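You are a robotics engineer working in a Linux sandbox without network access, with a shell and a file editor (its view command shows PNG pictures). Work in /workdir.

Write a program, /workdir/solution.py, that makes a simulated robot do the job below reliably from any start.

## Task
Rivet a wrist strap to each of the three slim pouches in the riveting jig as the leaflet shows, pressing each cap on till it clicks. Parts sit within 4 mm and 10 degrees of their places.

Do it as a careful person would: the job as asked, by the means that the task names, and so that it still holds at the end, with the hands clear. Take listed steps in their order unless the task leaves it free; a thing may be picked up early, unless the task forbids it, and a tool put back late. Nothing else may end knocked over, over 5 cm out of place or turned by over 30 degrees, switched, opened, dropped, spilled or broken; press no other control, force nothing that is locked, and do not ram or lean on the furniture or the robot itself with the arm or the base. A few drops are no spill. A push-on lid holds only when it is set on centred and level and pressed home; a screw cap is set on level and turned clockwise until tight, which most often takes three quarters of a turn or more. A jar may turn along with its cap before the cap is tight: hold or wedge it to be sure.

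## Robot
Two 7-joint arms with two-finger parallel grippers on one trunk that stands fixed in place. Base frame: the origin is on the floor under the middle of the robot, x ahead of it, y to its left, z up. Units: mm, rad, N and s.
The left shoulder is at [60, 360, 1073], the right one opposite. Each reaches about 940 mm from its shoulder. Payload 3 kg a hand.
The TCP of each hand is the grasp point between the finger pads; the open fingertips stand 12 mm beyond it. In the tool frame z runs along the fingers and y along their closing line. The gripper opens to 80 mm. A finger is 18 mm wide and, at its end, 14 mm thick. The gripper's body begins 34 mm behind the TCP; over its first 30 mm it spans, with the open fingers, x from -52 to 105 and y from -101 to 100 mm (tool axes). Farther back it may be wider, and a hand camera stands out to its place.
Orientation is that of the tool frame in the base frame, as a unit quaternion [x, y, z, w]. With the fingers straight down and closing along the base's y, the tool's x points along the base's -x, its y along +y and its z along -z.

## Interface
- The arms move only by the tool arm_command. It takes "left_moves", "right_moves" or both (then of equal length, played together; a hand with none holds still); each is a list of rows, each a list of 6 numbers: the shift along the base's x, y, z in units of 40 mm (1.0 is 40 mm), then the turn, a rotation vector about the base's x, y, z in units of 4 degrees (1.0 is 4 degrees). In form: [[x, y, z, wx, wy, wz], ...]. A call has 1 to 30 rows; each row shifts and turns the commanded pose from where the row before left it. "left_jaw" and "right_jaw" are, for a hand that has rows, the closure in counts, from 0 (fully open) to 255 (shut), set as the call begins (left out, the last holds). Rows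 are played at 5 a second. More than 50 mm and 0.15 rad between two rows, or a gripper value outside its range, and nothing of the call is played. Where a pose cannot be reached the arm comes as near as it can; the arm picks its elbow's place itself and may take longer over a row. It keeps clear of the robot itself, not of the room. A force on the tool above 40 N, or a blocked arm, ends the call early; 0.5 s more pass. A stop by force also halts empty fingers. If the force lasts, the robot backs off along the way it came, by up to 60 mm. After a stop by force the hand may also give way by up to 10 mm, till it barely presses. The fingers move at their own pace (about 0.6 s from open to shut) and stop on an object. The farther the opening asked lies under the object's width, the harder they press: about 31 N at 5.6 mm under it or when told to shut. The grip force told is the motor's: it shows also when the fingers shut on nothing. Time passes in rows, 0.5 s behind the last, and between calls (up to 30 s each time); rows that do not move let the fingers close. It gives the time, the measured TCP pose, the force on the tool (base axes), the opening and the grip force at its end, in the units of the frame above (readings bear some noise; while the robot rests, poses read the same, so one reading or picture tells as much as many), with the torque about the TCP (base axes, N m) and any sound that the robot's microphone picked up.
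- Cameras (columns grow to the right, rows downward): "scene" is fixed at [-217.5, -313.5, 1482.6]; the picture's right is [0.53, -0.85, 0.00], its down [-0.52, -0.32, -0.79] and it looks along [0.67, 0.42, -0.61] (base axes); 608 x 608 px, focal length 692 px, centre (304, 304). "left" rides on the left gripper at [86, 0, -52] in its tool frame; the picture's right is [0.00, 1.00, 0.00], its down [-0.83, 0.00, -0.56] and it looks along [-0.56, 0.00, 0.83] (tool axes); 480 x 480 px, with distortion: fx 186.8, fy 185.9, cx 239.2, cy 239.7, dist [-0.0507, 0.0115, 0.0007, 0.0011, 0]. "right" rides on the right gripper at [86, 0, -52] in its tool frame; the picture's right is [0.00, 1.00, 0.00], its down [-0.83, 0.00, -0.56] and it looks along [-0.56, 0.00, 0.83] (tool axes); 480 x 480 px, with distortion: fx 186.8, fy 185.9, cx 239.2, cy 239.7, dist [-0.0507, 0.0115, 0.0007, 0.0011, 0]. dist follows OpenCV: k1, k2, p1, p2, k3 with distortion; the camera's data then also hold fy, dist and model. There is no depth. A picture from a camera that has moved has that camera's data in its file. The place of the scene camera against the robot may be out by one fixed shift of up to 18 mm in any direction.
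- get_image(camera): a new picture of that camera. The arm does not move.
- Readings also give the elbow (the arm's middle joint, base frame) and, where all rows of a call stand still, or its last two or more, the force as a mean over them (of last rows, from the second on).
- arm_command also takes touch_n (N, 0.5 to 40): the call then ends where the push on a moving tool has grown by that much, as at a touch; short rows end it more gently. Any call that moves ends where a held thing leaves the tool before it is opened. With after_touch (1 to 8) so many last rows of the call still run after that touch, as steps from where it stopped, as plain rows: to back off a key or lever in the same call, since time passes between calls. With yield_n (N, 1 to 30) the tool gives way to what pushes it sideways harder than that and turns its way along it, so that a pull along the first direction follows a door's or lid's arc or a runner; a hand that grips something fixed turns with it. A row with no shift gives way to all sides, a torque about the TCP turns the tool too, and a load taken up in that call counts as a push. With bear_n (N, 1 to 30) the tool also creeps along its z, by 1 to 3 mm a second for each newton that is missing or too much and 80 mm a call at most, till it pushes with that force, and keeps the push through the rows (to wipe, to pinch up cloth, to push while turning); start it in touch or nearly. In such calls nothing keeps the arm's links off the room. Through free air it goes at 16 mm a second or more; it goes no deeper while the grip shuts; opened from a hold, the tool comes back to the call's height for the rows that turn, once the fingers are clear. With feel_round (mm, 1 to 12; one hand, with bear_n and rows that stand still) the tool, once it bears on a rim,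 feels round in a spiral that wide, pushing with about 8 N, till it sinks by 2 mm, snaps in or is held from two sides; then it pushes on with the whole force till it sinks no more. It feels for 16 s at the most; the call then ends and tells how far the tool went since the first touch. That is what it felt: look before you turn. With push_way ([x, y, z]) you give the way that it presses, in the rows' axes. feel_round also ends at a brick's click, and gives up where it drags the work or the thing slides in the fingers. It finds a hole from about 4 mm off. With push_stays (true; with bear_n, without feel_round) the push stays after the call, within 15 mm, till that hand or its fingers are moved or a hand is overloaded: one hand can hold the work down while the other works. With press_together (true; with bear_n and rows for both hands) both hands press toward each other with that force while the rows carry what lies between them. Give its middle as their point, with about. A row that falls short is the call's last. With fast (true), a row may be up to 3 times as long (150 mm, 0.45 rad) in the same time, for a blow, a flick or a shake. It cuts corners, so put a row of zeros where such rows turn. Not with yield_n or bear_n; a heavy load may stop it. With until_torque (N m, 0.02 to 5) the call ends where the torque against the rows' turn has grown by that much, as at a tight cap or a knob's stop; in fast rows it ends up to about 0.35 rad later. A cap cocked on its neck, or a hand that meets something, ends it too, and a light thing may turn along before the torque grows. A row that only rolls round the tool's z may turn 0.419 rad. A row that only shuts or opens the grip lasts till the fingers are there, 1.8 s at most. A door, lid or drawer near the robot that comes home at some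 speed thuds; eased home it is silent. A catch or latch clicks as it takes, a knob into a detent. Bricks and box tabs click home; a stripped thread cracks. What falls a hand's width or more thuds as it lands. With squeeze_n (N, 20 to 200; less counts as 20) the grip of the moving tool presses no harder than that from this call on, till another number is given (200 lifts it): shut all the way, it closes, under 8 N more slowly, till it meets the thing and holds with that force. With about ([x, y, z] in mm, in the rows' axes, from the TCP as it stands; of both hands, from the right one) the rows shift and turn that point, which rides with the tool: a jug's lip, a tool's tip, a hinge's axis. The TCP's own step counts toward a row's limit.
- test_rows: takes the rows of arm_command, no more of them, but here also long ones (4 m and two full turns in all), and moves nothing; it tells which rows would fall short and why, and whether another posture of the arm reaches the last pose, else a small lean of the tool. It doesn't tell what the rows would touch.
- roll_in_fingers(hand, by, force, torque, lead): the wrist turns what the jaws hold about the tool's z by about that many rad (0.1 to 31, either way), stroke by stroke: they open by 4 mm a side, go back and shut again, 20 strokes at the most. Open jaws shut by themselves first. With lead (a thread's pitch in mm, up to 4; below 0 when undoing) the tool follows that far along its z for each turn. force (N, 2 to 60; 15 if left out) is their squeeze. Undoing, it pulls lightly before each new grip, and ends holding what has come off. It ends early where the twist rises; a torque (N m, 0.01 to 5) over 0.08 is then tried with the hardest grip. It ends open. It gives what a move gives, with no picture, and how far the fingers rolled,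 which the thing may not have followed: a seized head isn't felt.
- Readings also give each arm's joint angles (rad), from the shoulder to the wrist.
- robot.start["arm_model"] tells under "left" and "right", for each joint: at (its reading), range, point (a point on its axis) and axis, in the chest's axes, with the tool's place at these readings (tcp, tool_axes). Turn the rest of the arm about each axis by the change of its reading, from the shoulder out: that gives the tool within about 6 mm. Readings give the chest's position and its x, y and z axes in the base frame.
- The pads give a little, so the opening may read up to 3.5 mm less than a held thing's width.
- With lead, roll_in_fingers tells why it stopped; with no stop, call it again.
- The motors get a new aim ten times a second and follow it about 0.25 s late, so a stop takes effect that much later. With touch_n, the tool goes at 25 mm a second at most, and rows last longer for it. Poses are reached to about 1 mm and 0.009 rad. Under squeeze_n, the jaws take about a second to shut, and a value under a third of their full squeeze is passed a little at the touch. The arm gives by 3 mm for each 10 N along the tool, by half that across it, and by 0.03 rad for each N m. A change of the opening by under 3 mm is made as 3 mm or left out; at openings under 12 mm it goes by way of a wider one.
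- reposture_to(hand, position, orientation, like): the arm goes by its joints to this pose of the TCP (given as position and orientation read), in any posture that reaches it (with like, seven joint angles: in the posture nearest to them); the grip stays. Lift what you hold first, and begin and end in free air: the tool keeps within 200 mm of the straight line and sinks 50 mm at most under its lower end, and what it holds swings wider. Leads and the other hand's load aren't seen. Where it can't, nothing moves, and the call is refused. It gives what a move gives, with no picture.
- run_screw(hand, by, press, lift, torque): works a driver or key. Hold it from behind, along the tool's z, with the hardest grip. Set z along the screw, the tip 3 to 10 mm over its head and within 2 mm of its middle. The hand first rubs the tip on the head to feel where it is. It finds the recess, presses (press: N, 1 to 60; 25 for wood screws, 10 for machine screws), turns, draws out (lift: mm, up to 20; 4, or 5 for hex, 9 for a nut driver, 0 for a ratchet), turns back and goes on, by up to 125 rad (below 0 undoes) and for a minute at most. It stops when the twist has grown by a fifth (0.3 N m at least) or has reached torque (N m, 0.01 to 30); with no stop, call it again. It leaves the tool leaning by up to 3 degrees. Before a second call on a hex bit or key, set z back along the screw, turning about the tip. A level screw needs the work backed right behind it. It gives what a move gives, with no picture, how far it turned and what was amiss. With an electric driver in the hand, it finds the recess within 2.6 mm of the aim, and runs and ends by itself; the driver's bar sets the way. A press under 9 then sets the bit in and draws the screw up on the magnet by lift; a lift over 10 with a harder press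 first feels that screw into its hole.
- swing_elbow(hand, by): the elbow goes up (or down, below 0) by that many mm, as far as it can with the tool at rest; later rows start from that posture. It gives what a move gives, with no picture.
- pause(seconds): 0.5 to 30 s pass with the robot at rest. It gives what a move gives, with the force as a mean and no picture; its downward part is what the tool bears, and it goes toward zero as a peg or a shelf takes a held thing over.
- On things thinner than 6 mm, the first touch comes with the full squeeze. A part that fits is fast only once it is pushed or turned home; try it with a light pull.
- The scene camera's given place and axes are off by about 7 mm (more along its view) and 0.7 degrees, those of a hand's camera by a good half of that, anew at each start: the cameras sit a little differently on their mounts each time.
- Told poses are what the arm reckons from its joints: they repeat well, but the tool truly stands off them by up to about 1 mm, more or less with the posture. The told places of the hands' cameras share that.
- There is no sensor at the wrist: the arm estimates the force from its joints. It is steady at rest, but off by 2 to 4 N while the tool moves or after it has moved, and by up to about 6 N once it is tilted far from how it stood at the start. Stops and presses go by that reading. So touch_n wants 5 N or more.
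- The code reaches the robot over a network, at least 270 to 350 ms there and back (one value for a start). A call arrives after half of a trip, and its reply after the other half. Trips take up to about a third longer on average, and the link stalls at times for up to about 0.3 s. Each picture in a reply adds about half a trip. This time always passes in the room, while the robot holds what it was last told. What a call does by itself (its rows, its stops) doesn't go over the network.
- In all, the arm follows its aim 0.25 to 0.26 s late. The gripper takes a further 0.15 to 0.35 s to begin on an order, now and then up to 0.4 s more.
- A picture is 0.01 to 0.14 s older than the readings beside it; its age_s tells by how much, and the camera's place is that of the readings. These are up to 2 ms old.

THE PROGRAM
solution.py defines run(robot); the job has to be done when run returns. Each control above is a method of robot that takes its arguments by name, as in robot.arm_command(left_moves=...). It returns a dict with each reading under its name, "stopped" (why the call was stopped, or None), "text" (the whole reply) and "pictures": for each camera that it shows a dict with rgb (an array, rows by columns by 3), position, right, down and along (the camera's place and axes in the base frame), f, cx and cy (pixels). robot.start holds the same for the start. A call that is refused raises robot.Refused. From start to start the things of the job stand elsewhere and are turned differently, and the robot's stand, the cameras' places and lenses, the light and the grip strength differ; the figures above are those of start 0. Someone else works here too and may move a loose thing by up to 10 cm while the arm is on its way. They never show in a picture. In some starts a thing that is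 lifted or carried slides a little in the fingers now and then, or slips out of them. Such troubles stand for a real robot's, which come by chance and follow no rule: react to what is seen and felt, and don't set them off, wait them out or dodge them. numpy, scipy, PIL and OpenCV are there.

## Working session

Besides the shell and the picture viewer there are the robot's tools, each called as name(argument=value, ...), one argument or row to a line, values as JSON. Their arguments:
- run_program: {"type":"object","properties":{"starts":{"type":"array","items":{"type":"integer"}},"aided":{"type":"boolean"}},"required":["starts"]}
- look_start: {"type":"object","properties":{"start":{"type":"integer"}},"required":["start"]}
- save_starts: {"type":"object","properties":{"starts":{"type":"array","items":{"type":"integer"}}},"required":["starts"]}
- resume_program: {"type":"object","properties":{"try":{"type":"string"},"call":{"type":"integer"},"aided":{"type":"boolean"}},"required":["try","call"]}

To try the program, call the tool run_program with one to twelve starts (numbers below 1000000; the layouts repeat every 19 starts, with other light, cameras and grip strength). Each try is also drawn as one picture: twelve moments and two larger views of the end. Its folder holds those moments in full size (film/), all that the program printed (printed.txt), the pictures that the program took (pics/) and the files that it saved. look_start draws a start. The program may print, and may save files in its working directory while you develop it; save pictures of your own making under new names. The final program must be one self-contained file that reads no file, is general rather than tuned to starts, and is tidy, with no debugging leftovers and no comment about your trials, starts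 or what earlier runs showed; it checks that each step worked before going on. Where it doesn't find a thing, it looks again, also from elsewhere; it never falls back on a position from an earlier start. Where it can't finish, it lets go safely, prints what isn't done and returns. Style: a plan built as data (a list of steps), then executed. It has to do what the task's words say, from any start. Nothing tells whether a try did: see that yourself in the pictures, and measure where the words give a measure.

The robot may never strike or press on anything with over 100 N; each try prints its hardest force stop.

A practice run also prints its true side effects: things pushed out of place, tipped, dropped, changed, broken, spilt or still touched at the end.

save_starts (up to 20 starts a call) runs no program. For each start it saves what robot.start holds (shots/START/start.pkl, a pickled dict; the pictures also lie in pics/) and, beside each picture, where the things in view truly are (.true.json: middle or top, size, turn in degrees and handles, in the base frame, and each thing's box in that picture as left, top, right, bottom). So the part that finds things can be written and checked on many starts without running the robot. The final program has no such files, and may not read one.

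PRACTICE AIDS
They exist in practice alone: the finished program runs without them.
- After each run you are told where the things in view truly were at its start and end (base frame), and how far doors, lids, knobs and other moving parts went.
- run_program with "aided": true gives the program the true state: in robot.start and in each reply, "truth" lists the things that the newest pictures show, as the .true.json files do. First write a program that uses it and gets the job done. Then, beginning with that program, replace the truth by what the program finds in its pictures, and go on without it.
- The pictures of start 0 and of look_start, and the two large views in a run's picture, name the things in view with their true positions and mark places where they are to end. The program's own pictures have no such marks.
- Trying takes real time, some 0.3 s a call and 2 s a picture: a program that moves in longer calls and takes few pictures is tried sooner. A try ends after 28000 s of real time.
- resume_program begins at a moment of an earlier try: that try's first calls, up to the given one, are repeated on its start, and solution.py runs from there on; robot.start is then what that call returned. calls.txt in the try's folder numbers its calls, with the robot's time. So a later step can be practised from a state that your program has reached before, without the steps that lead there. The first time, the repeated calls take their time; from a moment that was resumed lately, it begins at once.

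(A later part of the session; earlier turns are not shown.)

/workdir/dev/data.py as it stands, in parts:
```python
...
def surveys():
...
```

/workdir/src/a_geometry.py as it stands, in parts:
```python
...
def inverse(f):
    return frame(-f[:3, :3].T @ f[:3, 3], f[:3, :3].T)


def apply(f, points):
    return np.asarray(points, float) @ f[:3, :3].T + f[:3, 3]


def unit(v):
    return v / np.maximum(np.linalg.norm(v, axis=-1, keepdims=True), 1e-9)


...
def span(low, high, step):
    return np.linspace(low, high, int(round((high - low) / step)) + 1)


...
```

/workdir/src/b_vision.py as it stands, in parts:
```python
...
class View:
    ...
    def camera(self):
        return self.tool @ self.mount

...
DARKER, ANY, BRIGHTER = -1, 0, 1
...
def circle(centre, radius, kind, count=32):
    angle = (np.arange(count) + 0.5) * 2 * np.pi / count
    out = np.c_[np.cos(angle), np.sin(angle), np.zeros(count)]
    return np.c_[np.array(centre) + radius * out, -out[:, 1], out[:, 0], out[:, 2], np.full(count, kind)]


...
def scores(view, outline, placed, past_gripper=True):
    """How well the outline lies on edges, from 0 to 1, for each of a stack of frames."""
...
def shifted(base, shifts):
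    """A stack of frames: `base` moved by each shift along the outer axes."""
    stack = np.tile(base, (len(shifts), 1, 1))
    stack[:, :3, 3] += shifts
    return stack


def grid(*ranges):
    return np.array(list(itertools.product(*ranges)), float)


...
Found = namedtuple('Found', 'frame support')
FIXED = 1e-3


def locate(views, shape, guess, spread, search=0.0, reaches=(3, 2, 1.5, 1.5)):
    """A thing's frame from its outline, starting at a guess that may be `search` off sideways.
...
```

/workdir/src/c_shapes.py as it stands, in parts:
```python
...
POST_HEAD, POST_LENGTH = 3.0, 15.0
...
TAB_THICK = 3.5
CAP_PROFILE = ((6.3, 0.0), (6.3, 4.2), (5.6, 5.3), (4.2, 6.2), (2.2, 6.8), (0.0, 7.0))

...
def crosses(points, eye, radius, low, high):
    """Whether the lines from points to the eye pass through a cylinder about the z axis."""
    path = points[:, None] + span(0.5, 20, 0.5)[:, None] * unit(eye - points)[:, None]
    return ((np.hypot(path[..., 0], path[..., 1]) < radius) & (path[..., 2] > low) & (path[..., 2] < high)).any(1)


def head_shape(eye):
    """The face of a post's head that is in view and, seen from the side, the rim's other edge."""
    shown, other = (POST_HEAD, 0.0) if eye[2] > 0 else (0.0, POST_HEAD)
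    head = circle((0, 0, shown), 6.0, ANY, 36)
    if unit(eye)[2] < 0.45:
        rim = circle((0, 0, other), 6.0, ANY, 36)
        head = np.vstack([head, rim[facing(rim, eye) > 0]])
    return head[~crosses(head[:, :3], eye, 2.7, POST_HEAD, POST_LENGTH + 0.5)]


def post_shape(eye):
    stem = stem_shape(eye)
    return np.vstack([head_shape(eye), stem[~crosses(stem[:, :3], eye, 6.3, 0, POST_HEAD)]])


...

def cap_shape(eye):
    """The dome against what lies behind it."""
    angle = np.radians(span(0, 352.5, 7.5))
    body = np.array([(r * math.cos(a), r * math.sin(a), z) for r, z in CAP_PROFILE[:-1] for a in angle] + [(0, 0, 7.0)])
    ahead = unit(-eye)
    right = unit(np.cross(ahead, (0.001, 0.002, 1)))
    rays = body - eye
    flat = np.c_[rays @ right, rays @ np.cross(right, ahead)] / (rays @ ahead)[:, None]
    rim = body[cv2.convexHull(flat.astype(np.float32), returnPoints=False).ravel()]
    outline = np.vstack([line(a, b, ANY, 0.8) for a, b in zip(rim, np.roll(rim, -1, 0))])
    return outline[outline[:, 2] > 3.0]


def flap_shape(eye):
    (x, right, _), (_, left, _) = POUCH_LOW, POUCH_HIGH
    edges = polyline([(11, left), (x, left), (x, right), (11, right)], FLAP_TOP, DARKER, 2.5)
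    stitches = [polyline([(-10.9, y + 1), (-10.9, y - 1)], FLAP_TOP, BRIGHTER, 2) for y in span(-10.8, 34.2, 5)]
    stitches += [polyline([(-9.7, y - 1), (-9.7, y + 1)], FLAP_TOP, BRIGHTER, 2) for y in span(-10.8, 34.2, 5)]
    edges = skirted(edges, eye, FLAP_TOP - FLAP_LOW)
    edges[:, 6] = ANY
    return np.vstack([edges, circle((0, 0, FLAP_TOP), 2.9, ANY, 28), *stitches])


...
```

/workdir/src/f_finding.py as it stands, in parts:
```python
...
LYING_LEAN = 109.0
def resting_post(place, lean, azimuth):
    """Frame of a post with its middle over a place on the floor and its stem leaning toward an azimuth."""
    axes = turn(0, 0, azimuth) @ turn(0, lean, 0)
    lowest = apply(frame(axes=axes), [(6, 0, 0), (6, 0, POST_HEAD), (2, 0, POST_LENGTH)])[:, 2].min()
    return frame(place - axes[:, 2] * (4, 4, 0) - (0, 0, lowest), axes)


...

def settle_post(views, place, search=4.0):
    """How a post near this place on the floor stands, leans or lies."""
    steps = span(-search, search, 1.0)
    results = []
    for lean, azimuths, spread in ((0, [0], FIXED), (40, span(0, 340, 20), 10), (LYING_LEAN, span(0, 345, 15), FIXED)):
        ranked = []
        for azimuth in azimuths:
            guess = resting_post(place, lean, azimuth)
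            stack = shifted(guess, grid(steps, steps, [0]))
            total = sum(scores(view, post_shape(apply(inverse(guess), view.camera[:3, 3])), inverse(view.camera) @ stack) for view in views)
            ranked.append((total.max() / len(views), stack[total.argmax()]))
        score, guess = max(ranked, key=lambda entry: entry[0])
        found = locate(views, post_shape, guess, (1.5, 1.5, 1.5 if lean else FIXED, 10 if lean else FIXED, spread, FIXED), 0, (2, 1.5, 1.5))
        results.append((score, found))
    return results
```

View /workdir/tmp/a.png

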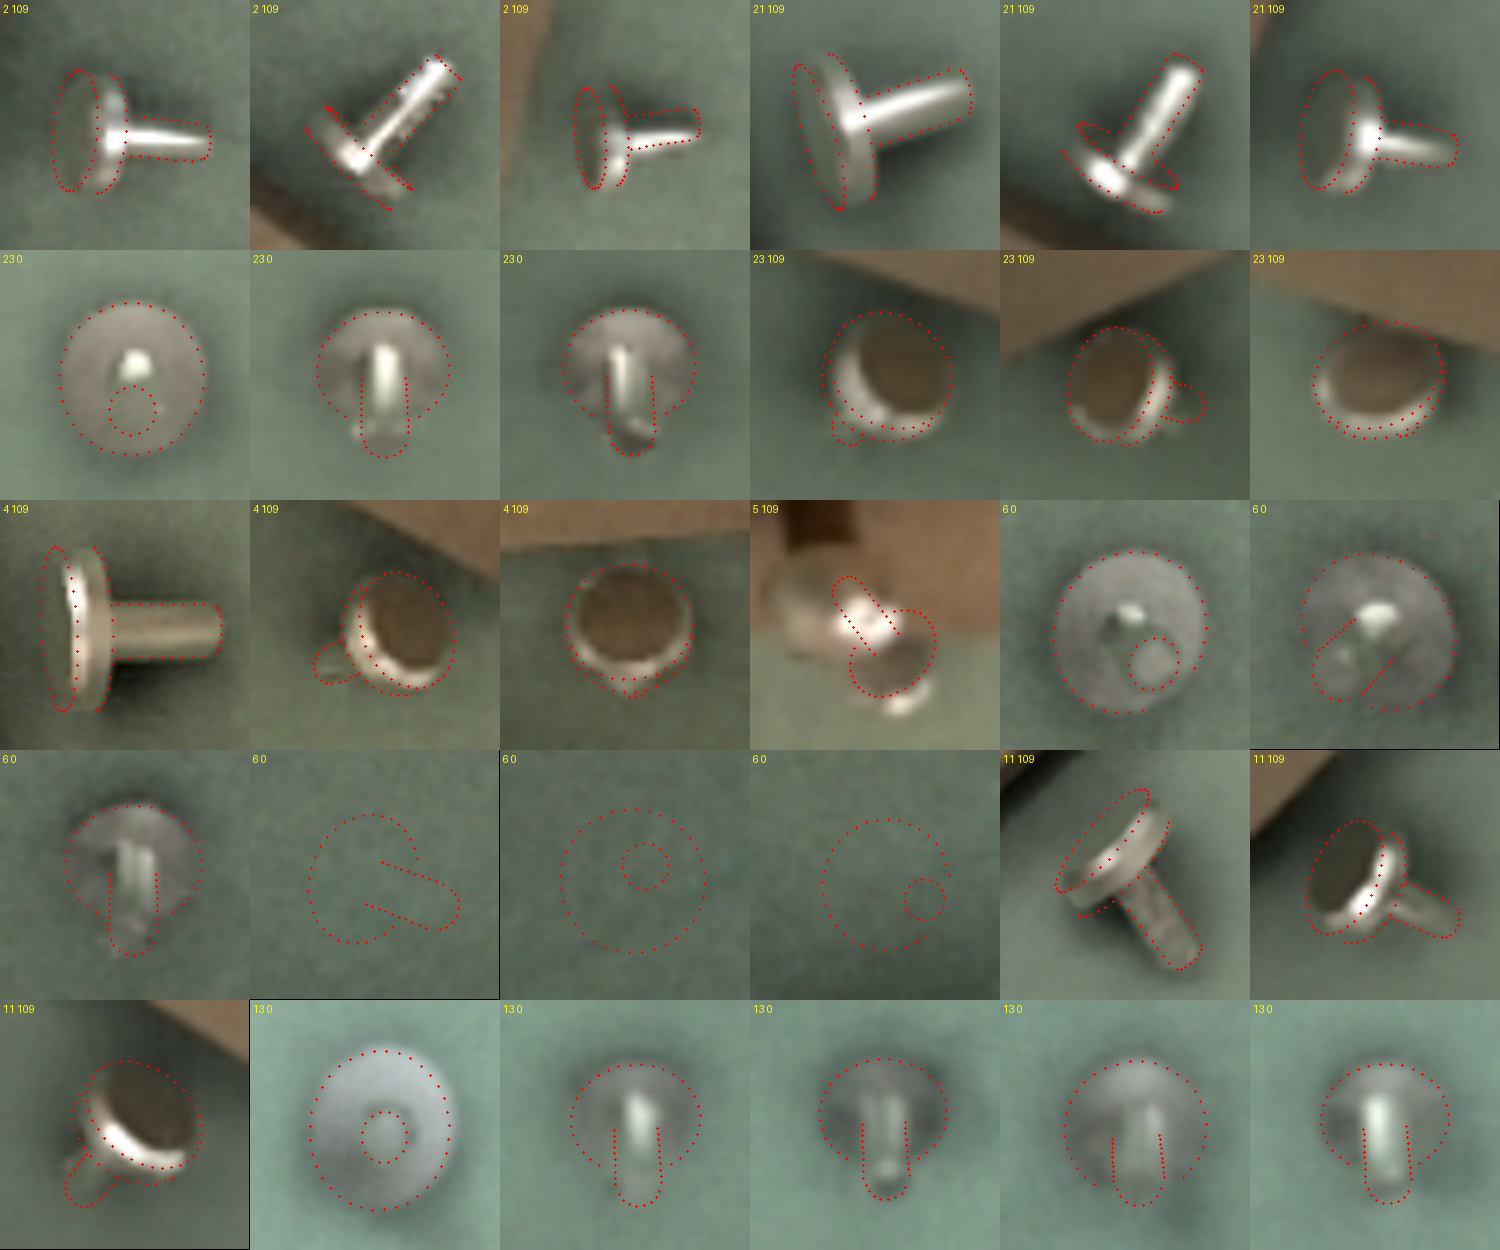

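```bash
cd /workdir && python - <<'E'
p='src/c_shapes.py'; s=open(p).read()
a=s.index("def head_shape"); b=s.index("def post_shape")
s=s[:a]+'''def silhouette(profile, eye):
    """The outline of a convex turned part with this profile of radii and heights."""
    angle = np.radians(span(0, 352.5, 7.5))
    body = np.vstack([np.c_[radius * np.cos(angle), radius * np.sin(angle), np.full(len(angle), z)] for radius, z in profile])
    ahead = unit(-eye)
    right = unit(np.cross(ahead, (0.001, 0.002, 1)))
    rays = body - eye
    flat = np.c_[rays @ right, rays @ np.cross(right, ahead)] / (rays @ ahead)[:, None]
    rim = body[cv2.convexHull(flat.astype(np.float32), returnPoints=False).ravel()]
    steps = np.roll(rim, -1, 0) - rim
    return np.c_[rim + steps / 2, unit(steps), np.full(len(rim), ANY)]


def head_shape(eye):
    """A post's head: its upper edge from above, else its silhouette and the flat under it."""
    rise = unit(eye)[2]
    head = circle((0, 0, POST_HEAD), 6.0, ANY, 36) if rise > 0.45 else silhouette(HEAD_PROFILE, eye)
    if rise < -0.3:
        head = np.vstack([head, circle((0, 0, 0), HEAD_PROFILE[0][0], ANY, 24)])
    return head[~crosses(head[:, :3], eye, 2.7, POST_HEAD, POST_LENGTH + 0.5)]


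'''+s[b:]
a=s.index("def cap_shape"); b=s.index("def flap_shape")
s=s[:a]+'''def cap_shape(eye):
    """The dome against what lies behind it."""
    outline = silhouette(CAP_PROFILE, eye)
    return outline[outline[:, 2] > 3.0]


'''+s[b:]
s=s.replace("(2.2, 6.8), (0.0, 7.0))","(2.2, 6.8), (0.5, 7.0))\nHEAD_PROFILE = ((4.8, 0.0), (5.6, 0.8), (6.0, 1.8), (6.0, POST_HEAD))")
open(p,'w').write(s)
p='src/f_finding.py'; s=open(p).read()
s=s[:s.index("def settle_post")]+'''def settle_post(views, place, search=4.0):
    """How a post near this place on the floor stands, leans or lies."""
    steps = span(-search, search, 1.0)
    results = []
    for lean, azimuths, spread in ((0, [0], FLAT), (40, span(0, 340, 20), (1.5, 1.5, 1.5, 10, 10, FIXED)),
                                   (LYING_LEAN, span(0, 345, 15), (0.5, 1.5, 1.5, 10, FIXED, FIXED))):
        ranked = []
        for azimuth in azimuths:
            guess = resting_post(place, lean, azimuth)
            stack = shifted(guess, grid(steps, steps, [0]))
            total = sum(scores(view, post_shape(apply(inverse(guess), view.camera[:3, 3])), inverse(view.camera) @ stack) for view in views)
            ranked.append((total.max() / len(views), stack[total.argmax()]))
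        ranked.sort(key=lambda entry: -entry[0])
        results.append((ranked[0][0],max((locate(views, post_shape, guess, spread, 0, (2, 1.5, 1.5)) for _, guess in ranked[:3]),key=lambda f:f.support)))
    return results
'''
open(p,'w').write(s)
p='src/b_vision.py'; s=open(p).read()
s=s.replace("FIXED = 1e-3\n","FIXED = 1e-3\nFLAT = (1.5, 1.5, FIXED, FIXED, FIXED, FIXED)\nFLAT_TURNING = (1.5, 1.5, FIXED, FIXED, FIXED, 3)\n")
open(p,'w').write(s)
E
cd dev; python t18.py | grep -E '\*(109|40)' | cut -c1-230; python - <<'E'
from data import *
S=surveys()
for h in ('left','right'): print(h,np.array([d['jig'][h][2,3]-740 for d in S.values()]))
print(np.array([d['jig']['right'][:2,3]-d['jig']['left'][:2,3] for d in S.values()]).T)
print([ (np.array([t['centre'] for t in d['seen'] if 'leaflet' in t['name']][0])-[t['centre'] for t in d['seen'] if 'jig' in t['name']][0]).tolist() for d in S.values()])
E
```

```text
2 *109[3] 67/41 71/47 73/55 lean 109 az 101 z 6.7 e [ 0.82 -0.02 -0.61] | *0[3] 76/75 66/60 73/56 | *0[2] 79/65 70/60 71/60
21 *109[3] 63/37 63/38 74/63 lean 109 az 100 z 6.1 e [ 0.03 -0.43 -0.98] | *0[3] 76/78 70/67 72/70 | *0[3] 81/75 64/48 70/51
23 *0[2] 66/60 51/43 57/52 | *0[3] 65/58 54/61 58/48 | *109[3] 60/31 67/57 82/84 lean 109 az -3 z 6.8 e [-1.44 -0.97 -0.22]
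4 *0[3] 65/69 48/33 53/43 | *0[3] 78/74 55/45 62/48 | *109[3] 61/39 64/49 82/81 lean 109 az 1 z 6.2 e [ 0.56 -0.72 -1.21]
5 *0[1] 54/60 45/56 41/36 | *109[1] 76/39 68/66 81/67 lean 109 az -55 z 6.5 e [ 2.51 -7.38 -0.34] | none
11 *0[3] 92/63 65/43 69/41 | *109[3] 60/36 62/35 66/73 lean 109 az 8 z 5.7 e [ 0.96 -0.65 -1.18] | *0[3] 78/76 58/51 66/51
15 *40[3] 66/36 78/78 71/50 lean 41 az 108 z 3.8 e [0.76 0.89 0.38] | *0[3] 70/64 50/45 56/44 | *0[3] 75/72 58/50 65/57
17 *109[3] 66/37 75/51 76/59 lean 109 az 90 z 6.5 e [ 1.11  1.76 -0.57] | *0[3] 65/68 64/54 62/58 | *0[3] 74/74 54/50 58/47
left [ 0.33 -0.1   0.12 -0.19  0.31  0.02  0.32  0.02  0.33 -0.49  0.02  0.12  0.25 -0.21  0.2   0.28  0.3   0.19  0.12  0.14  0.16]
right [-0.82 -0.23 -0.14 -0.81 -1.02 -0.91 -0.64 -0.69 -1.06 -1.01 -0.48 -0.48 -0.52 -1.05 -0.13 -0.53 -0.65 -0.78 -0.7  -0.97 -0.42]
[[-0.04  0.84 -0.26 -0.54  0.81 -0.42 -0.59  1.13 -0.15  1.86  1.95  1.76  1.08  0.59  1.15  1.84  0.01  1.2  -1.1   0.97  1.17]
 [ 0.56 -0.75  0.95 -0.06 -0.45 -2.02  0.29  1.14  1.62 -1.57 -0.99  0.86 -0.51 -1.64  1.07  0.32  1.76  1.33 -0.66 -0.98  1.29]]
[[170.0, 0.0, 134.0], [169.0, 0.0, 134.0], [169.0, 0.0, 134.0], [170.0, 0.0, 134.0], [169.0, 0.0, 134.0], [170.0, 0.0, 134.0], [170.0, 0.0, 134.0], [170.0, 0.0, 134.0], [169.0, 0.0, 134.0], [169.0, 0.0, 134.0], [169.0, 0.0, 134.0], [170.0, 0.0, 134.0], [170.0, 0.0, 134.0], [169.0, 0.0, 134.0], [169.0, 0.0, 134.0], [170.0, 0.0, 134.0], [170.0, 0.0, 134.0], [170.0, 0.0, 134.0], [170.0, 0.0, 134.0], [170.0, 0.0, 134.0], [169.0, 0.0, 134.0]]
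```

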